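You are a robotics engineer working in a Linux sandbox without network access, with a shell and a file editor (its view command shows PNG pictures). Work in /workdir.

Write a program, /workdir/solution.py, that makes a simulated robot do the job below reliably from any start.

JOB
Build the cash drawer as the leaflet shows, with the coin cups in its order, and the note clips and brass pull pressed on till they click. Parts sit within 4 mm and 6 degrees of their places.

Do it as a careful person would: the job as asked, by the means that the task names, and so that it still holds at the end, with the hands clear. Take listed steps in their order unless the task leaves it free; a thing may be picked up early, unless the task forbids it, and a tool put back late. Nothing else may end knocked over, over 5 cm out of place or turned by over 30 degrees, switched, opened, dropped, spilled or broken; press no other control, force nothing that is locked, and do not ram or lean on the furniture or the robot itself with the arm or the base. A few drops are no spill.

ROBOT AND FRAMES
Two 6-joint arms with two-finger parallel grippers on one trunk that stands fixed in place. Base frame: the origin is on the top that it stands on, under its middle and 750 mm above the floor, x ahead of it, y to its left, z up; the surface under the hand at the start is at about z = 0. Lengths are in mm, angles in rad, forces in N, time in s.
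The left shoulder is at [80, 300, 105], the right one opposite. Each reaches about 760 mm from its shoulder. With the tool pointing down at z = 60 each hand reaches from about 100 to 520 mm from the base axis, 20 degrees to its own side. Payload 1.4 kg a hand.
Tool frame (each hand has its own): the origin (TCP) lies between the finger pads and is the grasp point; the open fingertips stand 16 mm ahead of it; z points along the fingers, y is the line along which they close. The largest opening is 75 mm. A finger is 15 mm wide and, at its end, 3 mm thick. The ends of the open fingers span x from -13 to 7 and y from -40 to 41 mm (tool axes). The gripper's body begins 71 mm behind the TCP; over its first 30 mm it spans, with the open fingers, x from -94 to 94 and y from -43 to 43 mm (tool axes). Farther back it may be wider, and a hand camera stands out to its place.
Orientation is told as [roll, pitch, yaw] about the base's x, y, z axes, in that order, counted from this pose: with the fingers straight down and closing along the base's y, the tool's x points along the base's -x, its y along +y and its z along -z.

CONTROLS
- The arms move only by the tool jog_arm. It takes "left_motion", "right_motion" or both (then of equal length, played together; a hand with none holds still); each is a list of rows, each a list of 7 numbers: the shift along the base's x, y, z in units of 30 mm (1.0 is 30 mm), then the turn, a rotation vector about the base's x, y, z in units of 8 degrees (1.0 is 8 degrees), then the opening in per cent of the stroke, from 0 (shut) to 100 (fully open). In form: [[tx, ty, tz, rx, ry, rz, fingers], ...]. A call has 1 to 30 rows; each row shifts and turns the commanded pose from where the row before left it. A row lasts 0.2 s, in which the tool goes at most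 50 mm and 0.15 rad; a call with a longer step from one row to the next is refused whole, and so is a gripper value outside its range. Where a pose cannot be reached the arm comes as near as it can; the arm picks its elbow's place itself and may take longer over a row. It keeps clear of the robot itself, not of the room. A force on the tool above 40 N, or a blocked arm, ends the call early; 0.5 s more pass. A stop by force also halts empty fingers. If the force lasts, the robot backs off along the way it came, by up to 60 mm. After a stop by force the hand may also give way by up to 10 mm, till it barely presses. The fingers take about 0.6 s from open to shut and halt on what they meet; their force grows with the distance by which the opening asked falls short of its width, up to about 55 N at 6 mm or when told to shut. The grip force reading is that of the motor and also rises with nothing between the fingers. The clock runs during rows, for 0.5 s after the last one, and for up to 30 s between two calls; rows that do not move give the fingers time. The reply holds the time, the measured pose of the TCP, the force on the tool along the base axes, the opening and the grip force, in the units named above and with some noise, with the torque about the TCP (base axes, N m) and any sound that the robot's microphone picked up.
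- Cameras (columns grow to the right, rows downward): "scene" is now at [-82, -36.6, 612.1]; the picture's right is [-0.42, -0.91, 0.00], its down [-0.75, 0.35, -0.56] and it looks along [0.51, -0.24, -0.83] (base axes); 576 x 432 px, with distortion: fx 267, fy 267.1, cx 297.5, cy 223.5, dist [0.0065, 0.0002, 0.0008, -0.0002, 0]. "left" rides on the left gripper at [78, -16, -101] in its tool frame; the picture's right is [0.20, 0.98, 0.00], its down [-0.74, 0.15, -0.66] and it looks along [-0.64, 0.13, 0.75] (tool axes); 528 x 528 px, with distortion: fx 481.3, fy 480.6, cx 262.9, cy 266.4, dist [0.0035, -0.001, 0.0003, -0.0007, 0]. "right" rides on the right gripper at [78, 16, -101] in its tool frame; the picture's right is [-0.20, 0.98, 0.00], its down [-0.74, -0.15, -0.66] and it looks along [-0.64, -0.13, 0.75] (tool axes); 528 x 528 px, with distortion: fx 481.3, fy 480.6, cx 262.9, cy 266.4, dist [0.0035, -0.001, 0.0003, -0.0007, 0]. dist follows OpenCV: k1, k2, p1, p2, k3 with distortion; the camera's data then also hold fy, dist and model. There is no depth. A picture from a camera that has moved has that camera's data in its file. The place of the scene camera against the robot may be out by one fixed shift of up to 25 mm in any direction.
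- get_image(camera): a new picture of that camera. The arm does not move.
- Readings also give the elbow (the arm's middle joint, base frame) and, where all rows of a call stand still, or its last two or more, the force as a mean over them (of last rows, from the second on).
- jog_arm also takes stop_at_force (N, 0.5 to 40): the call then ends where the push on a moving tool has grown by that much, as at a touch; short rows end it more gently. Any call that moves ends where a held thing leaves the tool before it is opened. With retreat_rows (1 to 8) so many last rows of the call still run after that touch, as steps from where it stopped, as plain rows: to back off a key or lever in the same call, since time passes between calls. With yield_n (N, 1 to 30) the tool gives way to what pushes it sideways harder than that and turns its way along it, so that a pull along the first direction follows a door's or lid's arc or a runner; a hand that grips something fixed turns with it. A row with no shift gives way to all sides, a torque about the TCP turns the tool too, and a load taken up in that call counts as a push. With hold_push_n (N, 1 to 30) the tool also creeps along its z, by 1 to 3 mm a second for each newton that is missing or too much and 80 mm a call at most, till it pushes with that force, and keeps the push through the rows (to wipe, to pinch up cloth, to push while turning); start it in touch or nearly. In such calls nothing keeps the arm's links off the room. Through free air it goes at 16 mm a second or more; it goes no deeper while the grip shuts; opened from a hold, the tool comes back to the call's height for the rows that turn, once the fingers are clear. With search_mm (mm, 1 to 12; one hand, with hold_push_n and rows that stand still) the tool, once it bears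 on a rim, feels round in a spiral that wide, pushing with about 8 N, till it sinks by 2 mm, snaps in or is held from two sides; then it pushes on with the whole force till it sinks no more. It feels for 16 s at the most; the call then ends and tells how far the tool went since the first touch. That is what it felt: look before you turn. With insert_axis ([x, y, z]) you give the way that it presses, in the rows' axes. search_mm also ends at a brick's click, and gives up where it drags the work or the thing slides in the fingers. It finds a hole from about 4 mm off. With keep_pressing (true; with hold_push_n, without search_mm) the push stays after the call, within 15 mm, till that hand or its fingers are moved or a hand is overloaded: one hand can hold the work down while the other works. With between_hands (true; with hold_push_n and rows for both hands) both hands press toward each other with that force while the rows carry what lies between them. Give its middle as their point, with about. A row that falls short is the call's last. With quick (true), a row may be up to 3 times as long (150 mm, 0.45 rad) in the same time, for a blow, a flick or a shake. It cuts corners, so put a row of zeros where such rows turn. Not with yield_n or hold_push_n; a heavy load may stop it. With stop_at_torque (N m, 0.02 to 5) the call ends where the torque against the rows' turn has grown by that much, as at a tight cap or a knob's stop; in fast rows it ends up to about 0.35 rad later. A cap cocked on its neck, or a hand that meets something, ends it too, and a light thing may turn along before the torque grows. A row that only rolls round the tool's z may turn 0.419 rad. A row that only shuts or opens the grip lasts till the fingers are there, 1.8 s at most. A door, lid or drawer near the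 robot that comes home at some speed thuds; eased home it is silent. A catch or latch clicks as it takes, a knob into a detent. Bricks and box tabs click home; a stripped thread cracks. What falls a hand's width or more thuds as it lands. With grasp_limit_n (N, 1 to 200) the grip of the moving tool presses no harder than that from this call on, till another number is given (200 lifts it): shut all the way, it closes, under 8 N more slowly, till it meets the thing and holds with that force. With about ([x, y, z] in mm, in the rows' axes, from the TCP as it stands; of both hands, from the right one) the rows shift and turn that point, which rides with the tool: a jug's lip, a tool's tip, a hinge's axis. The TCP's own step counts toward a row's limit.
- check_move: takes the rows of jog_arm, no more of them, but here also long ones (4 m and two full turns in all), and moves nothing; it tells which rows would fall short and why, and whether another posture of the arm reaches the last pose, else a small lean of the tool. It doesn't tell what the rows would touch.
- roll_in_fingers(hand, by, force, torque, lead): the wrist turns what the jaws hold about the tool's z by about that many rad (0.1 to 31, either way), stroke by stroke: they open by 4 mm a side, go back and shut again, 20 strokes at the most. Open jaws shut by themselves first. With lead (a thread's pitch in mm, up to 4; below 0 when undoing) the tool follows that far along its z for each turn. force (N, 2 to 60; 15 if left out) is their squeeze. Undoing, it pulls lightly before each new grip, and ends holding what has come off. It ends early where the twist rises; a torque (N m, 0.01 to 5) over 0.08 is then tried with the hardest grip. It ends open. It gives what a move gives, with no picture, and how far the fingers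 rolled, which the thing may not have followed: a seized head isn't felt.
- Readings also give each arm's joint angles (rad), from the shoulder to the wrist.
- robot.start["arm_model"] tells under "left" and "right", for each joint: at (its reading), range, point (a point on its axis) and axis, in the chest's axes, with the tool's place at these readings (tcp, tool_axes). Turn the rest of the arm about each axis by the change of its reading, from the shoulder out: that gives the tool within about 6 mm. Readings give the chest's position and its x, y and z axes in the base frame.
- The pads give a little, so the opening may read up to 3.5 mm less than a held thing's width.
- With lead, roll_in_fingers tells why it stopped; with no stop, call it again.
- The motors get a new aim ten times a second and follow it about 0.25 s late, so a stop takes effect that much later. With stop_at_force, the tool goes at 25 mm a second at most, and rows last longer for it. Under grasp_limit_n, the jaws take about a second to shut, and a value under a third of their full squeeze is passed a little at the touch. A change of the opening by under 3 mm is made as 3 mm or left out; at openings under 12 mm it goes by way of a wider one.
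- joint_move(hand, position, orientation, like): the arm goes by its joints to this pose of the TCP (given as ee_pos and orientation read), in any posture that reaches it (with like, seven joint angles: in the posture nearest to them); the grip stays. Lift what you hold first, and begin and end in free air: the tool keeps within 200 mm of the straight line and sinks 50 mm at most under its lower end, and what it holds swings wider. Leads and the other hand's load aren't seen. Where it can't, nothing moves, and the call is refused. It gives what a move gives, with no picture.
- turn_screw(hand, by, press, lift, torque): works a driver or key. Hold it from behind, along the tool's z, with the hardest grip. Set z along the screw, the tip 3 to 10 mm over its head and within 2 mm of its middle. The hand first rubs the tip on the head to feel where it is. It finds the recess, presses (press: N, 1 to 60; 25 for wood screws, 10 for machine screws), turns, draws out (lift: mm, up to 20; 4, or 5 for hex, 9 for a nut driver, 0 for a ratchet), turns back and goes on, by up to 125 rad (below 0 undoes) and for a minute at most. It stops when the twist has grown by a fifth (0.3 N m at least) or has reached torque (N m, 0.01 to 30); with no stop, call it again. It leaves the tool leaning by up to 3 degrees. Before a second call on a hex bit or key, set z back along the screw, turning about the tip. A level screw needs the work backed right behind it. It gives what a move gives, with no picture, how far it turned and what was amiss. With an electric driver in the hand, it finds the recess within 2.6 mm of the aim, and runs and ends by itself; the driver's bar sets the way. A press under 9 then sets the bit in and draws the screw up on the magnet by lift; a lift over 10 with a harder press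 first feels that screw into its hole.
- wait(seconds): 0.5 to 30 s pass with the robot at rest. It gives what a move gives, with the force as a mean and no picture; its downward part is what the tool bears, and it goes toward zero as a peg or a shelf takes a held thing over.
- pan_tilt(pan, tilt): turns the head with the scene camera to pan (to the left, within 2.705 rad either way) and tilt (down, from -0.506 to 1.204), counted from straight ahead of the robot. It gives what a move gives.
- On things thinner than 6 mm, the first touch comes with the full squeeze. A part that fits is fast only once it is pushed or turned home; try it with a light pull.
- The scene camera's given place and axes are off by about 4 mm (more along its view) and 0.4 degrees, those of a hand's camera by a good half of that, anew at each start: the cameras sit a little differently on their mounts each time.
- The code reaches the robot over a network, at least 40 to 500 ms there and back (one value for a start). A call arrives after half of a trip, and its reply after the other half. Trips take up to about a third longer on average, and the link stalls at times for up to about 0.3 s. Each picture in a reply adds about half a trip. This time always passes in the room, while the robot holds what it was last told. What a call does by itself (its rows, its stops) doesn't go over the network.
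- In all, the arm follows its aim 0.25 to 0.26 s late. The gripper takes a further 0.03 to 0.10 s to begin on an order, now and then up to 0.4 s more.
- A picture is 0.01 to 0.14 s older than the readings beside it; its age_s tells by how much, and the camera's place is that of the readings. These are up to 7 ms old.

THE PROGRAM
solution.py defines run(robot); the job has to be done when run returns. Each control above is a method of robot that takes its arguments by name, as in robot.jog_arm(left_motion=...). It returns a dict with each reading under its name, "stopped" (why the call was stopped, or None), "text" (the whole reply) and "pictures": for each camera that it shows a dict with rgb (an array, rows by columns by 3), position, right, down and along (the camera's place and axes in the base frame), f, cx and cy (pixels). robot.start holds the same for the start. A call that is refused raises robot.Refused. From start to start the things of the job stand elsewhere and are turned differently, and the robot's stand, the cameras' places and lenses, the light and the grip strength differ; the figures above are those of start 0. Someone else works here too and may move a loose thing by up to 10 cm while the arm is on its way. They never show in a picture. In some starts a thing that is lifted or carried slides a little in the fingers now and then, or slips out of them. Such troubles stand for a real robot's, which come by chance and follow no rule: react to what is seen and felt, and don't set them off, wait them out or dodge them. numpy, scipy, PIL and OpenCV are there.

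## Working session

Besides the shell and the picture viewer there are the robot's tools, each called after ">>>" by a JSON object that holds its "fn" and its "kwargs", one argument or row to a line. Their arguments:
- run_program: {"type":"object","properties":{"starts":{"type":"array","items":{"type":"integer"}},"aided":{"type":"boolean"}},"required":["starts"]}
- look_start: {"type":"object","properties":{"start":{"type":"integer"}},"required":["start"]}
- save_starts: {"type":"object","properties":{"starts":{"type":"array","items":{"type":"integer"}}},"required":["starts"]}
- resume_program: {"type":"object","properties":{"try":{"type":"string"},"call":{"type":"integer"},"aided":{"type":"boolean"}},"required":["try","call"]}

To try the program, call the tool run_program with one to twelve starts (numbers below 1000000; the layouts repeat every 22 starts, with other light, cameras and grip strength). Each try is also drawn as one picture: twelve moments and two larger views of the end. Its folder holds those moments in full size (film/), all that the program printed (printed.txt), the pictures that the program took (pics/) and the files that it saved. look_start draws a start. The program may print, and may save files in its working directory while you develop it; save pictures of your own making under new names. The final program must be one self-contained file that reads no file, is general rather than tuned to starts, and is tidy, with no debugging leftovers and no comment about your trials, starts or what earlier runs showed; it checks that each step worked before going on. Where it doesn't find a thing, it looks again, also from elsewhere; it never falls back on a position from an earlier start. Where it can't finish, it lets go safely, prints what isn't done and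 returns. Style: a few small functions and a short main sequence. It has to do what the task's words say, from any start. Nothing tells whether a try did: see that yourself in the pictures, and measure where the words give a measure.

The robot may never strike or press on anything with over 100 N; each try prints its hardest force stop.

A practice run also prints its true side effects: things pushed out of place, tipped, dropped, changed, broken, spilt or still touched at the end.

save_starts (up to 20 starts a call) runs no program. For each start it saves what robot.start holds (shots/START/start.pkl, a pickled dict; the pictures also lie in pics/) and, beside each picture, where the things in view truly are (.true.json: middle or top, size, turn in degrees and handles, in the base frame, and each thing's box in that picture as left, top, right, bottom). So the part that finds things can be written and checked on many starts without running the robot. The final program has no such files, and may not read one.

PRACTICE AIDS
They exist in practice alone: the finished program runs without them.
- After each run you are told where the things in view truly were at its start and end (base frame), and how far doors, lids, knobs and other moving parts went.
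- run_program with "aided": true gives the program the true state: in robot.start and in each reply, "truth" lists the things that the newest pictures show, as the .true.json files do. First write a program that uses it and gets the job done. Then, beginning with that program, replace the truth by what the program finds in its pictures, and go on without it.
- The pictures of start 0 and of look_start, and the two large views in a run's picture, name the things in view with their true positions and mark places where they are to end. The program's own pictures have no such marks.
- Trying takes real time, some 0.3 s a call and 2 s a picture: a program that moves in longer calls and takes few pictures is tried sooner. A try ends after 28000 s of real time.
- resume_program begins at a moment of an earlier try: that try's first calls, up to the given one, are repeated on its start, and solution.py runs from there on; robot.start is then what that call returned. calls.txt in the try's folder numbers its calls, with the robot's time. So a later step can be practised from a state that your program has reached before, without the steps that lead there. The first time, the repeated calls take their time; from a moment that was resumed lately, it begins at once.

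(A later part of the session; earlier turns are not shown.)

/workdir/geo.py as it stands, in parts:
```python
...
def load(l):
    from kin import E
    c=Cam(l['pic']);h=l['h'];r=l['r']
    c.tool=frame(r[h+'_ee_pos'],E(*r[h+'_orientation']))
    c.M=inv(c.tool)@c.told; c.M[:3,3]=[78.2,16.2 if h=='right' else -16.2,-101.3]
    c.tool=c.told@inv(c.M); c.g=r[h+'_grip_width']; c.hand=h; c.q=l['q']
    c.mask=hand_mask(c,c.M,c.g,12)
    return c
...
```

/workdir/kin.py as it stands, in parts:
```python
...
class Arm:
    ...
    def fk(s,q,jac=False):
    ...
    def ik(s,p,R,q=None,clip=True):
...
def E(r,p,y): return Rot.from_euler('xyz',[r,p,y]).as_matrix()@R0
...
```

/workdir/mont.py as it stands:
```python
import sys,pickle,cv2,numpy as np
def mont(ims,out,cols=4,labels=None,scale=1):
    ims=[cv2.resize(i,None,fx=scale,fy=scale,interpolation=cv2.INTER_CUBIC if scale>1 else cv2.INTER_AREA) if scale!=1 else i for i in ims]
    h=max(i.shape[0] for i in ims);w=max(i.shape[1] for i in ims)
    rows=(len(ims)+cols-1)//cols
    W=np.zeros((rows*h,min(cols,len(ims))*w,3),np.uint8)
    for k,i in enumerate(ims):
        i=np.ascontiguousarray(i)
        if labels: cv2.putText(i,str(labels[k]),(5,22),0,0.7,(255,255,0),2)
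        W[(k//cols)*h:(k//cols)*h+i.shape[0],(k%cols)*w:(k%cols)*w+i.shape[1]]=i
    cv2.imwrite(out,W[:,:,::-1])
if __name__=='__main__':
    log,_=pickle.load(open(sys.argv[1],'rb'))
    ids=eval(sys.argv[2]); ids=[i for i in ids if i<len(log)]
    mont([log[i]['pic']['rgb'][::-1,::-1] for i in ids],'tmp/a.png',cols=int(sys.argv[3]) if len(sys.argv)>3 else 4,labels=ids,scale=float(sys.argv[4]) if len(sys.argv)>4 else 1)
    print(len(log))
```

>>> {"fn": "run_program", "kwargs": {
  "starts": [3]
}}

```text
start 3: the program ran to its end; ended at 142 s after 95 calls; force stops 0; side effects: none; picture: runs/008_start3/film.png
truly, at the start (base frame, mm): notched cross rail middle [346.0, -360.0, 23.0], turned -90.0 degrees; drawer divider middle [270.0, -360.0, 29.0], turned -90.0 degrees; drawer divider middle [308.0, -360.0, 29.0], turned -90.0 degrees; grooved back board middle [388.0, -360.0, 32.0], turned -90.0 degrees; oak drawer front middle [440.0, -360.0, 41.0], turned -90.0 degrees; coin cup middle [323.0, 330.0, 27.0], turned -13.0 degrees; coin cup middle [138.0, 175.0, 27.0], turned 38.0 degrees; coin cup middle [110.0, -30.0, 27.0], turned -17.0 degrees; coin cup middle [201.0, 259.0, 27.0], turned -103.0 degrees; coin cup middle [455.0, 172.0, 27.0], turned 77.0 degrees; coin cup middle [295.0, 215.0, 27.0], turned -43.0 degrees; note clip middle [426.0, 350.0, 34.0], turned -90.0 degrees; note clip middle [426.0, 300.0, 34.0], turned -90.0 degrees; note clip middle [426.0, 250.0, 34.0], turned -90.0 degrees; brass edge pull middle [180.0, 91.0, 9.0], turned 29.0 degrees; yellow plug middle [331.0, 400.0, 7.0], turned -90.0 degrees
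truly, at the end (base frame, mm): notched cross rail middle [346.0, -360.0, 23.0], turned -90.0 degrees; drawer divider middle [270.0, -360.0, 29.0], turned -90.0 degrees; drawer divider middle [308.0, -360.0, 29.0], turned -90.0 degrees; grooved back board middle [388.0, -360.0, 32.0], turned -90.0 degrees; oak drawer front middle [440.0, -360.0, 41.0], turned -90.0 degrees; coin cup middle [323.0, 330.0, 27.0], turned -13.0 degrees; coin cup middle [138.0, 175.0, 27.0], turned 38.0 degrees; coin cup middle [110.0, -30.0, 27.0], turned -17.0 degrees; coin cup middle [201.0, 259.0, 27.0], turned -103.0 degrees; coin cup middle [455.0, 172.0, 27.0], turned 77.0 degrees; coin cup middle [295.0, 215.0, 27.0], turned -43.0 degrees; note clip middle [426.0, 350.0, 34.0], turned -90.0 degrees; note clip middle [426.0, 300.0, 34.0], turned -90.0 degrees; note clip middle [426.0, 250.0, 34.0], turned -90.0 degrees; brass edge pull middle [180.0, 91.0, 9.0], turned 29.0 degrees; yellow plug middle [331.0, 400.0, 7.0], turned -90.0 degrees
time_s: 133.6
left_ee_pos: [398.6, 294.6, 120.7]
left_orientation: [-0.012, 0.009, 0.005]
left_wrist_force: [-0.3, -0.4, -0.2]
left_moment: [0.03, -0.03, 0.01]
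left_grip_width: 75.0
left_finger_force: 0.1
left_joint angles: [0.007, 0.442, 0.0, 1.302, 1.407, 1.559, 0.012]
left_elbow: [193.0, 299.1, 344.2]
right_ee_pos: [199.2, -417.6, 14.9]
right_orientation: [0.003, -0.101, -0.005]
right_wrist_force: [0.1, -0.1, 1.9]
right_moment: [-0.13, -0.06, 0.02]
right_grip_width: 0.0
right_finger_force: 35.9
right_joint angles: [-0.618, -0.194, 0.0, 2.436, 0.819, 1.51, -0.611]
right_elbow: [34.8, -282.2, 363.9]
right joints allow a turn about the tool's z of: [2.967, -1.396]
chest position: [0.0, 0.1, 105.1]
chest axes: [[1.0, 0.0, 0.0], [0.0, 1.0, -0.0001], [0.0, 0.0001, 1.0]]
head pan, tilt: [-0.106, 1.044]
stopped in row 6 (right hand): the force on the tool changed by as much as was asked; the commanded pose now lies on the row's line, as far along as the tool got
time_s: 138.4
left_ee_pos: [398.6, 294.6, 120.7]
left_orientation: [-0.012, 0.009, 0.005]
left_wrist_force: [0.8, 0.3, 0.3]
left_mean force: [0.05, -0.12, 0.01]
left_moment: [-0.01, 0.03, 0.0]
left_grip_width: 75.0
left_finger_force: 0.0
left_joint angles: [0.007, 0.442, 0.0, 1.302, 1.407, 1.559, 0.012]
left_elbow: [193.0, 299.1, 344.2]
right_ee_pos: [199.2, -418.1, 13.2]
right_orientation: [0.007, -0.091, -0.005]
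right_wrist_force: [-2.7, 2.3, 20.4]
right_mean force: [-2.44, 1.8, 18.52]
right_moment: [-0.13, -0.19, 0.13]
right_grip_width: 0.0
right_finger_force: 36.8
right_joint angles: [-0.618, -0.178, 0.0, 2.433, 0.819, 1.513, -0.611]
right_elbow: [38.0, -284.0, 365.0]
right joints allow a turn about the tool's z of: [2.967, -1.396]
chest position: [0.0, 0.1, 105.1]
chest axes: [[1.0, 0.0, 0.0001], [0.0, 1.0, -0.0003], [-0.0001, 0.0003, 1.0]]
head pan, tilt: [-0.106, 1.044]
```

```bash
cd /workdir; cat > t8.py <<'EOF'
import pickle,numpy as np,sys
from kin import *
np.set_printoptions(precision=1,suppress=True,linewidth=200)
log,st=pickle.load(open(sys.argv[1],'rb'));h='right';a=Arm(st['arm_model'][h])
q0=log[2][1];S=[]
for tag,qc,r in log:
    q,_=a.ik(np.array(r[h+'_ee_pos']),E(*r[h+'_orientation']),np.array(r[h+'_joint angles'])[a.idx],clip=False);J=a.fk(q,True)[2]
    F=np.array(r.get(h+'_mean force',r[h+'_wrist_force']))
    tau=-J.T@np.r_[F/1000,r[h+'_moment']]
    if tag=='stair':S.append((qc-q,tau))
    far=tag[:4] in('down','abov','touc','push','up')
    print('%-8s'%tag,' '.join('%6.1f'%v for v in ((qc-q0)*1000 if not far else r[h+'_ee_pos'])),'| c-q',' '.join('%6.1f'%v for v in (qc-q)*1000),'| tau',' '.join('%5.2f'%v for v in tau),'| F',F)
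e,t=map(np.array,zip(*S))
np.set_printoptions(precision=3)
print([np.polyfit(e[:,j],t[:,j],1) for j in range(6)])
EOF
python t8.py runs/008_start3/log.pkl
```

```text
start    -191.8  573.8 -681.0  233.1  156.7 1006.0 | c-q    0.0    0.0    0.0    0.0    0.0    0.0 | tau  0.12  0.29  0.51  0.28 -0.03  0.00 | F [ 1.5 -0.3  1.1]
still    -191.8  573.8 -681.0  233.1  156.7 1006.0 | c-q    0.1   -0.0    0.4   -0.4    2.0    0.1 | tau -0.01  0.01  0.04  0.04  0.00 -0.00 | F [0.1 0.  0. ]
arrive      0.0    0.0    0.0    0.0    0.0    0.0 | c-q    7.4  -14.1   14.0  -16.1  -12.1   -9.8 | tau  0.31  0.35  1.56  0.97 -0.25  0.11 | F [ 4.5 -0.3  2.3]
jm          0.0    0.0    0.0    0.0    0.0    0.0 | c-q    4.8  -11.7   11.1  -14.0   -9.6   -9.7 | tau  0.27  0.23  1.10  0.65 -0.27  0.07 | F [ 3.3 -0.4  1.8]
stair       0.0    0.0    0.0    0.0    0.0    0.0 | c-q    4.8  -11.7   10.7  -13.6   -9.6   -9.7 | tau  0.22  0.28  1.20  0.73 -0.23  0.10 | F [ 3.4 -0.2  1.8]
stair       1.2    3.6    2.4    2.4    2.4    2.2 | c-q    3.2   -7.5    6.6   -7.7   -9.2   -7.9 | tau  0.25  0.38  1.36  0.79 -0.21  0.08 | F [ 3.6 -0.2  2.2]
stair       2.4    7.2    4.8    4.8    4.8    4.4 | c-q    4.1   -2.4    5.7   -3.4   -6.9   -6.1 | tau  0.21  0.41  1.29  0.68 -0.26  0.10 | F [ 3.2 -0.2  2.4]
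stair       3.6   10.8    7.2    7.2    7.2    6.6 | c-q    3.7   -0.7   10.6   -3.9   -4.1   -3.1 | tau  0.18  0.26  0.59  0.21 -0.15  0.04 | F [ 1.2 -0.5  1.5]
stair       4.8   14.4    9.6    9.6    9.6    8.8 | c-q    4.6    2.5    4.8   -1.6   -2.0    0.1 | tau  0.16  0.26  0.76  0.40 -0.17  0.10 | F [ 1.9 -0.5  1.4]
stair       6.0   18.0   12.0   12.0   12.0   11.0 | c-q    5.4    5.5    5.7    0.5   -0.4    0.3 | tau  0.20  0.48  1.10  0.47 -0.22  0.15 | F [ 2.3 -0.7  2.5]
stair       7.2   21.6   14.4   14.4   14.4   13.2 | c-q    3.0    9.7    7.1    2.1    0.4    3.0 | tau  0.22  0.32  0.61  0.19 -0.21  0.13 | F [ 1.2 -1.1  1.6]
stair       8.4   25.2   16.8   16.8   16.8   15.4 | c-q    4.6   13.3    9.5    4.1    4.2    5.7 | tau  0.27  0.52  0.68  0.13 -0.22  0.07 | F [ 0.6 -1.1  2.2]
stair       9.6   28.8   19.2   19.2   19.2   17.6 | c-q    0.1    8.5    6.6    6.3    4.1    4.1 | tau  0.25  0.39  0.51  0.08 -0.22  0.12 | F [ 0.6 -1.3  1.7]
stair      10.8   32.4   21.6   21.6   21.6   19.8 | c-q    1.2   12.5    7.9    9.4    6.5    6.2 | tau  0.08  0.31  0.26 -0.00 -0.04  0.07 | F [-0.2 -0.6  1.1]
stair      12.0   36.0   24.0   24.0   24.0   22.0 | c-q    4.2   11.4   10.7    8.9   10.2    7.2 | tau -0.02  0.39  0.37 -0.01 -0.04  0.07 | F [-0.2 -0.2  1.5]
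stair      13.2   39.6   26.4   26.4   26.4   24.2 | c-q    3.1    8.1   13.9   10.4    6.6    5.9 | tau  0.22  0.51  0.60  0.08 -0.16  0.08 | F [ 0.4 -1.1  2. ]
stair      14.4   43.2   28.8   28.8   28.8   26.4 | c-q    4.9    9.5   14.0    9.1   10.9    7.7 | tau  0.16  0.50  0.55  0.05 -0.14  0.08 | F [ 0.2 -0.9  1.9]
stair      14.4   43.2   28.8   28.8   28.8   26.4 | c-q    4.8    9.8   13.3    9.5   10.9    7.6 | tau  0.14  0.47  0.65  0.15 -0.12  0.09 | F [ 0.7 -0.7  1.9]
stair      13.2   39.6   26.4   26.4   26.4   24.2 | c-q    3.4   -0.1   11.6    3.3    7.6    7.3 | tau  0.10  0.22 -0.01 -0.16 -0.07  0.02 | F [-0.8 -0.7  0.7]
stair      12.0   36.0   24.0   24.0   24.0   22.0 | c-q    1.7   -3.4    8.2    1.7    5.1    4.6 | tau  0.14  0.29  0.55  0.26 -0.10  0.07 | F [ 1.1 -0.5  1.1]
stair      10.8   32.4   21.6   21.6   21.6   19.8 | c-q    2.9   -5.8    4.5    0.5    4.4    2.8 | tau -0.00  0.10  0.51  0.34 -0.01  0.04 | F [1.5 0.3 0.6]
stair       9.6   28.8   19.2   19.2   19.2   17.6 | c-q    1.0   -9.6    2.2   -1.7    2.0   -0.2 | tau  0.04  0.04  0.50  0.38 -0.06  0.08 | F [1.7 0.  0.4]
stair       8.4   25.2   16.8   16.8   16.8   15.4 | c-q    1.6  -13.3   -0.5   -3.7   -0.4   -2.6 | tau -0.08 -0.08  0.47  0.43  0.06  0.02 | F [ 1.9  0.8 -0. ]
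stair       7.2   21.6   14.4   14.4   14.4   13.2 | c-q   -0.0  -16.9   -2.1   -6.8   -2.8   -5.2 | tau -0.05 -0.33 -0.33  0.03  0.02  0.02 | F [ 0.1  0.1 -1.5]
stair       6.0   18.0   12.0   12.0   12.0   11.0 | c-q   -0.0  -15.6   -6.2   -7.0   -4.1   -6.7 | tau -0.12 -0.37 -0.20  0.16  0.10 -0.02 | F [ 0.7  0.8 -1.5]
stair       4.8   14.4    9.6    9.6    9.6    8.8 | c-q   -2.2  -14.0   -8.2   -9.3   -6.8   -8.7 | tau -0.04 -0.40 -0.23  0.13  0.02 -0.06 | F [ 0.7  0.6 -1.4]
stair       3.6   10.8    7.2    7.2    7.2    6.6 | c-q   -2.6  -13.5  -10.8  -10.9   -7.6  -10.6 | tau -0.07 -0.44 -0.43  0.04  0.09 -0.11 | F [ 0.1  0.8 -1.9]
stair       2.4    7.2    4.8    4.8    4.8    4.4 | c-q   -4.3   -9.9  -14.4   -8.2  -10.4   -9.8 | tau -0.16 -0.54 -0.51  0.00  0.11 -0.09 | F [ 0.1  1.  -2.1]
stair       1.2    3.6    2.4    2.4    2.4    2.2 | c-q   -5.4  -13.8  -15.3  -11.8  -12.8  -11.9 | tau -0.15 -0.62 -0.99 -0.33  0.13 -0.17 | F [-1.4  0.8 -2.6]
stair       0.0   -0.0    0.0    0.0    0.0    0.0 | c-q   -6.2  -12.7  -15.5  -12.5  -12.6  -12.8 | tau -0.11 -0.61 -0.79 -0.16  0.08 -0.09 | F [-0.6  0.6 -2.5]
stair      -1.2   -3.6   -2.4   -2.4   -2.4   -2.2 | c-q   -5.4  -11.8  -18.0  -10.8  -13.5  -11.2 | tau -0.28 -0.66 -0.88 -0.17  0.17 -0.13 | F [-0.8  1.4 -2.8]
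stair      -2.4   -7.2   -4.8   -4.8   -4.8   -4.4 | c-q   -7.9  -15.1  -15.1  -12.3  -16.7  -13.7 | tau -0.10 -0.69 -0.92 -0.24  0.06 -0.10 | F [-0.7  0.5 -2.7]
stair      -3.6  -10.8   -7.2   -7.2   -7.2   -6.6 | c-q   -8.8  -15.8  -11.9  -11.0  -17.5  -12.5 | tau -0.25 -0.64 -0.65  0.03  0.16 -0.05 | F [ 0.   1.2 -2.7]
stair      -4.8  -14.4   -9.6   -9.6   -9.6   -8.8 | c-q   -8.0  -14.0  -14.9  -10.5  -15.4  -10.0 | tau -0.28 -0.65 -0.79 -0.11  0.22 -0.10 | F [-0.5  1.3 -2.7]
stair      -6.0  -18.0  -12.0  -12.0  -12.0  -11.0 | c-q   -6.4  -14.9  -15.5  -11.5  -13.2   -9.4 | tau -0.28 -0.66 -0.93 -0.23  0.20 -0.13 | F [-1.   1.3 -2.8]
stair      -7.2  -21.6  -14.4  -14.4  -14.4  -13.2 | c-q   -6.7  -17.7  -12.2  -14.2  -11.3   -6.9 | tau -0.29 -0.72 -0.87 -0.13  0.20 -0.08 | F [-0.5  1.3 -2.9]
stair      -8.4  -25.2  -16.8  -16.8  -16.8  -15.4 | c-q   -6.6  -19.1  -10.8  -13.9  -13.2  -10.4 | tau -0.24 -0.79 -1.08 -0.31  0.16 -0.11 | F [-0.9  1.  -3. ]
stair      -9.6  -28.8  -19.2  -19.2  -19.2  -17.6 | c-q   -7.1  -14.7  -13.0  -11.3  -13.3   -9.5 | tau -0.19 -0.68 -0.86 -0.18  0.15 -0.12 | F [-0.5  1.  -2.7]
stair     -10.8  -32.4  -21.6  -21.6  -21.6  -19.8 | c-q   -5.0  -13.3  -14.3  -11.4  -10.1   -8.1 | tau -0.22 -0.61 -0.74 -0.15  0.15 -0.12 | F [-0.4  1.1 -2.4]
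stair     -12.0  -36.0  -24.0  -24.0  -24.0  -22.0 | c-q   -5.3  -10.0  -17.4  -11.1   -9.6   -7.5 | tau -0.25 -0.60 -0.77 -0.19  0.16 -0.12 | F [-0.5  1.2 -2.3]
stair     -13.2  -39.6  -26.4  -26.4  -26.4  -24.2 | c-q   -4.3  -13.2  -16.1  -12.0   -9.4   -7.8 | tau -0.16 -0.67 -0.87 -0.23  0.10 -0.13 | F [-0.6  0.9 -2.6]
stair     -14.4  -43.2  -28.8  -28.8  -28.8  -26.4 | c-q   -3.7  -15.8  -12.6  -15.1   -9.6   -7.6 | tau -0.28 -0.72 -0.99 -0.28  0.17 -0.14 | F [-0.9  1.3 -2.9]
stair     -14.4  -43.2  -28.8  -28.8  -28.8  -26.4 | c-q   -3.6  -16.2  -11.4  -15.8   -9.6   -7.5 | tau -0.27 -0.74 -0.95 -0.24  0.18 -0.13 | F [-0.7  1.3 -2.8]
stair     -13.2  -39.6  -26.4  -26.4  -26.4  -24.2 | c-q   -2.6  -10.7  -10.0   -6.5   -7.2   -5.2 | tau -0.14 -0.42 -0.18  0.16  0.10  0.00 | F [ 1.   0.8 -1.3]
stair     -12.0  -36.0  -24.0  -24.0  -24.0  -22.0 | c-q   -1.8   -7.2   -6.7   -4.8   -4.9   -3.4 | tau -0.10 -0.22 -0.10  0.05  0.05  0.01 | F [ 0.5  0.5 -0.6]
stair     -10.8  -32.4  -21.6  -21.6  -21.6  -19.8 | c-q   -0.2   -3.5   -4.4   -2.5   -2.4   -0.8 | tau -0.10 -0.15  0.01  0.10  0.10 -0.05 | F [ 0.5  0.7 -0.3]
stair      -9.6  -28.8  -19.2  -19.2  -19.2  -17.6 | c-q    0.7   -0.1   -1.5   -0.8    0.2    3.1 | tau -0.11  0.07  0.17  0.09  0.08  0.03 | F [0.2 0.4 0.3]
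stair      -8.4  -25.2  -16.8  -16.8  -16.8  -15.4 | c-q    1.9    3.5    1.4    1.3    2.6    5.3 | tau -0.00  0.01 -0.08 -0.08 -0.03 -0.02 | F [-0.3  0.  -0. ]
stair      -7.2  -21.6  -14.4  -14.4  -14.4  -13.2 | c-q    0.4    5.9    4.8    2.7    3.4    8.1 | tau  0.12  0.38  0.68  0.26 -0.06  0.07 | F [ 1.  -0.4  1.7]
stair      -6.0  -18.0  -12.0  -12.0  -12.0  -11.0 | c-q    1.8   10.0    6.0    6.1    5.5    8.5 | tau  0.12  0.49  0.77  0.23 -0.12  0.14 | F [ 0.9 -0.7  2.2]
stair      -4.8  -14.4   -9.6   -9.6   -9.6   -8.8 | c-q    1.5    5.5    9.5    6.9    5.9    9.1 | tau  0.01  0.40  0.39 -0.01 -0.01  0.07 | F [-0.2 -0.3  1.6]
stair      -3.6  -10.8   -7.2   -7.2   -7.2   -6.6 | c-q    2.7    9.6   11.1    9.2    7.3   10.5 | tau  0.24  0.44  0.54  0.15 -0.17  0.13 | F [ 0.4 -1.2  1.6]
stair      -2.4   -7.2   -4.8   -4.8   -4.8   -4.4 | c-q    5.8    7.4   11.9   11.0   11.1   12.2 | tau  0.05  0.61  0.74  0.17 -0.00  0.06 | F [ 0.3 -0.3  2.3]
stair      -1.2   -3.6   -2.4   -2.4   -2.4   -2.2 | c-q    5.5    8.5   14.2   12.7   10.7   11.8 | tau  0.10  0.48  0.50  0.01 -0.09  0.03 | F [-0.1 -0.5  1.9]
stair       0.0    0.0    0.0    0.0    0.0    0.0 | c-q    5.6    7.2    9.4   13.8    9.4   12.7 | tau  0.23  0.60  0.69  0.14 -0.21  0.11 | F [ 0.3 -1.1  2.2]
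ramp2      21.0   33.0   27.0   27.0   27.0   26.0 | c-q    9.1    7.9   16.9    8.4   13.4   16.2 | tau  0.05  0.54  0.75  0.19 -0.03  0.11 | F [ 0.7 -0.4  2.2]
ramp2+     21.0   33.0   27.0   27.0   27.0   26.0 | c-q    7.9    8.2   15.9    6.2   10.9    9.4 | tau  0.16  0.37  0.38  0.01 -0.09  0.07 | F [ 0.1 -0.9  1.4]
ramp2     -21.0  -33.0  -27.0  -27.0  -27.0  -26.0 | c-q  -10.8   -6.7  -16.7  -13.2  -20.6  -17.5 | tau -0.21 -0.51 -0.98 -0.46  0.16 -0.19 | F [-1.7  1.  -2.1]
ramp2+    -21.0  -33.0  -27.0  -27.0  -27.0  -26.0 | c-q   -6.5   -8.0  -15.0   -9.1  -14.9  -13.5 | tau -0.19 -0.60 -1.04 -0.46  0.11 -0.15 | F [-1.5  0.8 -2.3]
ramp4      21.0   33.0   27.0   27.0   27.0   26.0 | c-q    6.7    6.0   13.8   12.9   15.1   11.9 | tau  0.05  0.49  0.62  0.11 -0.06  0.11 | F [ 0.4 -0.5  2. ]
ramp4+     21.0   33.0   27.0   27.0   27.0   26.0 | c-q    5.2    7.0   12.6   10.8    8.2   12.6 | tau  0.22  0.56  0.66  0.11 -0.16  0.07 | F [ 0.4 -1.   2.2]
ramp4     -21.0  -33.0  -27.0  -27.0  -27.0  -26.0 | c-q   -6.4   -7.7  -22.1   -8.3  -17.1  -13.0 | tau -0.16 -0.60 -0.83 -0.23  0.16 -0.14 | F [-0.7  0.9 -2.4]
ramp4+    -21.0  -33.0  -27.0  -27.0  -27.0  -26.0 | c-q   -5.0   -7.2  -22.1   -7.0  -12.1   -8.3 | tau -0.31 -0.66 -0.87 -0.22  0.22 -0.15 | F [-0.7  1.5 -2.6]
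ramp8      21.0   33.0   27.0   27.0   27.0   26.0 | c-q    3.8   12.3   10.9   12.6    9.4   13.5 | tau  0.38  0.40  0.54  0.14 -0.27  0.13 | F [ 0.8 -1.8  1.6]
ramp8+     21.0   33.0   27.0   27.0   27.0   26.0 | c-q    6.2    9.0   10.0   10.1   10.2   13.8 | tau  0.12  0.43  0.51  0.12 -0.08  0.07 | F [ 0.3 -0.6  1.6]
ramp8     -21.0  -33.0  -27.0  -27.0  -27.0  -26.0 | c-q   -1.2  -18.4  -13.5  -14.6  -11.7   -7.5 | tau -0.08 -0.81 -0.92 -0.11  0.09 -0.13 | F [-0.1  0.7 -3.2]
ramp8+    -21.0  -33.0  -27.0  -27.0  -27.0  -26.0 | c-q   -1.2  -14.5  -11.9  -10.0  -11.9   -7.5 | tau -0.19 -0.50 -0.48 -0.02  0.08 -0.04 | F [ 0.2  0.9 -1.8]
ramp16     21.0   33.0   27.0   27.0   27.0   26.0 | c-q    3.0   10.9   11.5   12.5    5.3    9.7 | tau  0.20  0.46  0.58  0.10 -0.15  0.09 | F [ 0.5 -1.   1.9]
ramp16+    21.0   33.0   27.0   27.0   27.0   26.0 | c-q    5.5   10.3   11.3   10.5    8.4   10.7 | tau  0.03  0.45  0.56  0.10 -0.05  0.10 | F [ 0.3 -0.4  1.8]
ramp16    -21.0  -33.0  -27.0  -27.0  -27.0  -26.0 | c-q   -4.5   -7.7  -20.2  -12.8  -11.9  -12.8 | tau -0.29 -0.69 -0.68 -0.03  0.20 -0.13 | F [ 0.1  1.6 -2.6]
ramp16+   -21.0  -33.0  -27.0  -27.0  -27.0  -26.0 | c-q   -4.2   -6.5  -20.2  -11.7  -11.0  -11.0 | tau -0.38 -0.66 -0.75 -0.11  0.25 -0.11 | F [-0.3  1.8 -2.5]
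above     201.6 -419.4   53.4 | c-q   -2.3    8.2    8.8   -9.9    7.2    6.2 | tau -0.07  0.35  0.60 -0.04 -0.06  0.14 | F [ 0.  -0.5  2.5]
down45    202.5 -420.0   48.9 | c-q   -2.3    7.0   12.0   -9.7    7.7    7.1 | tau  0.10  0.38  0.64 -0.02 -0.13  0.10 | F [-0.2 -1.   2.6]
down40    202.1 -419.4   43.4 | c-q   -3.1    6.7   10.0  -10.2    8.0    5.5 | tau  0.18  0.34  0.64  0.02 -0.17  0.09 | F [-0.2 -1.3  2.4]
down35    202.3 -420.0   39.3 | c-q   -1.2    8.9   12.4  -11.7    7.3    3.2 | tau  0.01  0.33  0.47 -0.15 -0.00  0.00 | F [-0.1 -0.   2.6]
down30    201.6 -419.5   33.9 | c-q   -2.4   10.8    9.2  -12.2    6.2    4.1 | tau  0.01  0.30  0.45 -0.11 -0.03  0.04 | F [-0.1 -0.3  2.4]
down25    202.0 -420.2   28.8 | c-q   -0.6    7.9   11.0  -11.1    6.2    3.9 | tau  0.02  0.36  0.55 -0.04  0.02 -0.00 | F [ 0.1 -0.2  2.5]
down20    201.9 -420.2   23.8 | c-q   -0.2    8.7   10.6  -11.3    6.1    3.3 | tau -0.02  0.35  0.56 -0.07  0.03  0.00 | F [ 0.2 -0.1  2.6]
down15    202.0 -420.4   18.7 | c-q    1.2    9.9    9.5  -10.0    7.5    5.6 | tau -0.09  0.32  0.57 -0.03  0.11 -0.01 | F [0.6 0.  2.4]
down10    201.7 -420.2   14.6 | c-q    1.0    7.4   15.0  -18.8    6.8    3.8 | tau -0.08  0.71  1.03  0.05 -0.02  0.07 | F [ 0.4 -0.2  4. ]
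down5     201.8 -420.3   14.5 | c-q    1.1   17.3   28.9  -42.6    6.9    3.9 | tau -0.10  1.70  2.29  0.03 -0.04  0.06 | F [ 0.5 -0.1  9.7]
down0     201.9 -420.5   14.5 | c-q    1.6   27.8   42.9  -67.1    6.9    4.4 | tau -0.21  2.61  3.32 -0.16 -0.08  0.08 | F [ 0.3  0.6 15.2]
down-5    202.6 -420.6   14.4 | c-q   -0.8   36.5   57.9  -90.7    5.0   -1.0 | tau -0.17  3.62  4.51 -0.28 -0.22  0.10 | F [-0.2  0.5 21.2]
down-10   201.7 -419.7   12.7 | c-q   -1.7   47.2   64.5 -111.3    4.7   -3.7 | tau -0.25  4.40  5.23 -0.50 -0.22  0.12 | F [-0.9  1.3 25.9]
down-15   200.3 -419.2   11.6 | c-q   -1.9   59.7   72.0 -135.4    1.6   -5.6 | tau -0.31  5.12  5.92 -0.70 -0.27  0.11 | F [-1.4  2.  30.3]
above     198.4 -417.5   44.5 | c-q   -2.9   -8.4  -17.2   13.7    1.4   -9.2 | tau -0.09 -0.39 -0.56  0.13  0.19 -0.07 | F [ 0.5  0.6 -2.9]
touch     199.2 -417.6   14.9 | c-q   -4.3  -46.8 -112.8  159.2    2.3   -9.2 | tau -0.02  0.44  0.58  0.13 -0.10  0.04 | F [ 0.1 -0.1  1.9]
touch+    199.1 -417.8   15.1 | c-q   -3.7  -47.4 -111.5  157.7    1.8   -8.5 | tau  0.01  0.02 -0.37 -0.35 -0.03 -0.02 | F [-1.3  0.9  0.7]
push      199.2 -418.1   13.2 | c-q   -4.4  -62.6 -108.8  160.5   -0.2   -8.7 | tau -0.09  2.95  3.03 -0.86 -0.27  0.06 | F [-2.4  1.8 18.5]
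push+     199.2 -418.1   13.2 | c-q   -4.4  -62.6 -108.8  160.5   -0.2   -8.7 | tau -0.16  3.57  3.83 -0.86 -0.32  0.11 | F [-2.3  1.8 22. ]
up        199.6 -417.7   49.3 | c-q   -6.5   -8.8    2.6   -7.3    0.0  -12.7 | tau -0.02 -0.39 -0.71 -0.03  0.06 -0.06 | F [-0.3  0.7 -2.6]
[array([35.006, -0.001]), array([41.67 ,  0.109]), array([58.452,  0.101]), array([8.772, 0.103]), array([-10.55 ,  -0.034]), array([8.678, 0.017])]
```

```bash
cd /workdir; cat > t9.py <<'EOF'
import pickle,numpy as np,sys
from kin import *
np.set_printoptions(precision=1,suppress=True,linewidth=200)
log,st=pickle.load(open(sys.argv[1],'rb'));h='right';a=Arm(st['arm_model'][h])
q0=log[2][1];S=[]
for tag,qc,r in log[3:36]:
    qr=np.array(r[h+'_joint angles'])[a.idx]
    q,_=a.ik(np.array(r[h+'_ee_pos']),E(*r[h+'_orientation']),qr,clip=False)
    print(' '.join('%6.1f'%v for v in (q-q0)*1000),'| raw',' '.join('%5.0f'%v for v in (qr-q0)*1000),'|',np.array(r[h+'_ee_pos'])-a.fk(qc)[0],r[h+'_orientation'],r[h+'_elbow'])
print(log[5][2][h+'_ee_pos'],log[5][2][h+'_joint angles'])
EOF
python t9.py runs/008_start3/log.pkl; sed -n 4,8p runs/008_start3/calls.txt | cut -c1-300
```

```text
  -4.8   11.7  -11.1   14.0    9.6    9.7 | raw    -5    12   -13    15    11    10 | [-0.4 -2.7  0.3] [0.009, -0.184, 1.183] [52.1, -302.1, 368.0]
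  -4.8   11.7  -10.7   13.6    9.6    9.7 | raw    -5    12   -11    15    11    10 | [-0.4 -2.7  0.2] [0.009, -0.184, 1.183] [52.1, -302.1, 368.0]
  -2.0   11.1   -4.2   10.1   11.6   10.1 | raw    -3    10    -4     9    11    10 | [-0.  -2.2  0.1] [0.01, -0.181, 1.185] [50.9, -302.1, 367.0]
  -1.7    9.6   -0.9    8.2   11.7   10.5 | raw    -3    10    -2     9    11    10 | [ 0.7 -1.9  1. ] [0.01, -0.181, 1.185] [50.9, -302.1, 367.0]
  -0.1   11.5   -3.4   11.1   11.3    9.7 | raw     1    12    -2    11    12    10 | [ 1.8 -1.2  2.5] [0.012, -0.18, 1.187] [51.9, -301.8, 367.0]
   0.2   11.9    4.8   11.2   11.6    8.7 | raw     1    12     6    11    12    10 | [ 1.  -1.3  1.8] [0.019, -0.175, 1.187] [51.9, -301.8, 367.0]
   0.6   12.5    6.3   11.5   12.4   10.7 | raw     1    12     8    11    12    10 | [ 1.7 -1.   2.6] [0.021, -0.173, 1.185] [51.9, -301.8, 367.0]
   4.2   11.9    7.3   12.3   14.0   10.2 | raw     4    12     8    11    12    10 | [ 2.4 -0.2  3.8] [0.021, -0.171, 1.189] [51.9, -301.8, 367.0]
   3.8   11.9    7.3   12.7   12.6    9.7 | raw     4    12     8    13    12    10 | [3.5 0.2 5.1] [0.022, -0.172, 1.189] [52.1, -302.0, 368.1]
   9.5   20.3   12.6   12.9   15.1   13.5 | raw     9    19    13    13    14    15 | [3.1 1.2 3.3] [0.033, -0.162, 1.189] [53.0, -300.9, 368.1]
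   9.6   19.9   13.7   12.2   15.1   13.6 | raw     9    19    13    13    14    14 | [4.3 1.6 4.3] [0.033, -0.162, 1.189] [54.0, -301.2, 368.0]
   7.8   24.6   13.3   15.1   13.8   14.8 | raw     9    24    13    16    14    15 | [4.9 1.6 4.7] [0.04, -0.159, 1.185] [55.1, -300.9, 368.0]
  10.1   31.5   12.5   16.0   19.8   18.3 | raw     9    31    13    16    19    19 | [6.1 1.6 4.7] [0.043, -0.15, 1.183] [57.1, -301.0, 368.0]
   9.5   33.7   14.8   19.7   17.9   18.7 | raw    11    33    15    20    19    19 | [5.8 1.8 4.9] [0.051, -0.147, 1.181] [57.1, -301.0, 368.0]
   9.6   33.4   15.5   19.3   17.9   18.8 | raw    11    33    17    20    19    19 | [5.7 1.8 4.8] [0.051, -0.147, 1.181] [57.1, -301.0, 368.0]
   9.8   39.7   14.8   23.1   18.8   16.9 | raw    11    38    15    22    19    19 | [3.9 1.2 2.5] [0.058, -0.141, 1.182] [59.1, -299.9, 368.0]
  10.3   39.4   15.8   22.3   18.9   17.4 | raw    11    38    17    22    19    19 | [2.6 0.9 1.1] [0.058, -0.141, 1.182] [58.1, -300.1, 367.9]
   7.9   38.2   17.1   21.1   17.2   17.0 | raw     9    38    19    20    18    19 | [ 1.4  0.3 -0.3] [0.058, -0.143, 1.18] [58.1, -300.1, 367.9]
   8.6   38.4   17.0   20.9   17.2   17.8 | raw     9    38    19    20    18    19 | [ 0.1  0.1 -1.5] [0.058, -0.143, 1.18] [58.1, -300.1, 367.9]
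   6.8   38.5   17.3   20.5   17.2   18.0 | raw     8    36    19    20    18    19 | [-1.  -0.6 -2.9] [0.058, -0.143, 1.178] [58.1, -300.1, 367.9]
   7.2   38.5   16.5   21.2   17.2   18.4 | raw     8    36    19    20    18    19 | [-2.2 -0.8 -4. ] [0.058, -0.143, 1.178] [58.1, -300.1, 367.9]
   6.0   33.6   18.2   19.0   16.1   17.7 | raw     6    33    19    18    16    19 | [-3.3 -1.2 -4.7] [0.054, -0.147, 1.178] [57.2, -300.9, 367.9]
   7.0   28.4   17.8   18.9   16.4   17.5 | raw     8    27    19    18    16    19 | [-4.4 -1.4 -4.8] [0.049, -0.15, 1.18] [56.0, -301.1, 367.9]
   6.2   24.3   18.0   18.1   14.8   17.2 | raw     6    24    19    18    16    17 | [-5.5 -1.6 -5.4] [0.046, -0.154, 1.18] [55.0, -301.1, 367.7]
   6.7   17.1   19.2   13.0   15.2   14.2 | raw     6    15    20    13    14    15 | [-5.7 -1.7 -5.5] [0.036, -0.16, 1.185] [52.9, -302.3, 368.2]
   6.6   17.4   17.7   14.2   15.2   14.1 | raw     6    15    19    15    14    15 | [-6.7 -2.  -6.6] [0.036, -0.16, 1.185] [52.9, -302.3, 368.2]
   6.2   12.7   15.5   12.5   12.6   12.8 | raw     6    12    17    11    12    12 | [-7.  -1.8 -6.5] [0.03, -0.167, 1.187] [52.2, -302.1, 367.9]
   4.2    8.2   15.6    8.4   11.1    9.0 | raw     6     8    15     9    11     8 | [-7.1 -2.2 -7. ] [0.023, -0.173, 1.19] [50.7, -301.9, 366.9]
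   5.5    7.9   10.3    7.5   11.9    9.3 | raw     4     8    12     8    11     8 | [-6.7 -2.  -7. ] [0.017, -0.176, 1.192] [50.7, -301.9, 366.9]
   5.2    5.0    4.7    3.8   10.3    5.9 | raw     4     3     8     2     9     5 | [-5.6 -1.7 -6.5] [0.007, -0.184, 1.197] [50.0, -302.0, 367.1]
   3.2   -0.4    5.3    0.9    5.8    1.2 | raw     4     0     6     1     5     1 | [-6.1 -1.7 -6.9] [0.002, -0.192, 1.201] [48.1, -302.2, 367.1]
   0.4   -3.1    3.5   -0.5    1.2   -1.6 | raw     1    -4     3     1     0    -2 | [-6.4 -1.8 -7.4] [-0.001, -0.199, 1.202] [48.1, -302.2, 367.1]
  -0.5   -3.9   -2.2   -0.2   -3.1   -6.3 | raw     1    -6    -1    -1    -2    -6 | [-6.1 -1.3 -7.3] [-0.005, -0.206, 1.207] [46.9, -302.9, 367.0]
[298.8, -262.5, 118.7] [0.197, -0.11, 0.0, 1.934, 1.223, 1.414, -0.981]
4 8.4 s joint_move
5 9.7 s jog_arm
6 11.1 s jog_arm
7 12.4 s jog_arm
8 13.8 s jog_arm
```

```bash
cd /workdir; df -h . | tail -1; mkdir -p src old; mv t[1-9].py old/
python - <<'EOF'
import pickle,json,numpy as np
from mont import mont
ims=[]
for s in (1,2,11,13,14,18):
    d=pickle.load(open(f'shots/{s}/start.pkl','rb'));ims.append(d['pictures']['scene']['rgb'])
    t=json.load(open(f'shots/{s}/pics/000_scene.true.json'))['things']
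    print(s,[(x['name'][:9],x['centre'],x['yaw'],x['tilt'],x['foot_top_z']) for x in t if ('clip' in x['name'] and x['centre'][0]!=426) or 'pull' in x['name']])
mont(ims,'tmp/a.png',cols=3,labels=(1,2,11,13,14,18),scale=1.1)
EOF
```

```text
/dev/vda        252G  2.3G   79G   3% /
1 [('note clip', [330.0, -7.0, 13.0], 86.0, 90, [0.0, 26.0]), ('brass edg', [238.0, 161.0, 9.0], 0.0, 0, [0.0, 19.0])]
2 [('note clip', [376.0, 200.0, 34.0], -90.0, 0, [0.0, 68.0]), ('note clip', [376.0, 150.0, 34.0], -90.0, 0, [0.0, 68.0]), ('note clip', [349.0, 34.0, 13.0], 72.0, 90, [0.0, 26.0]), ('brass edg', [287.0, 258.0, 9.0], 177.0, 0, [0.0, 19.0])]
11 [('note clip', [442.0, 164.0, 33.0], -11.0, 1, [-2.0, 68.0]), ('note clip', [205.0, 108.0, 13.0], 151.0, 90, [0.0, 26.0]), ('brass edg', [409.0, -7.0, 23.0], -90.0, 0, [14.0, 33.0])]
13 [('brass edg', [384.0, -77.0, 15.0], -87.0, 14, [0.0, 31.0])]
14 [('note clip', [421.0, 30.0, 13.0], 23.0, 90, [0.0, 26.0]), ('note clip', [303.0, 62.0, 13.0], 107.0, 90, [0.0, 26.0]), ('brass edg', [363.0, 223.0, 14.0], 53.0, 11, [0.0, 28.0])]
18 [('note clip', [398.0, 50.0, 13.0], 94.0, 90, [0.0, 26.0]), ('note clip', [438.0, 145.0, 35.0], -38.0, 6, [-1.0, 70.0]), ('note clip', [112.0, -131.0, 13.0], 172.0, 90, [0.0, 26.0]), ('brass edg', [409.0, -7.0, 23.0], -90.0, 0, [14.0, 33.0])]
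```

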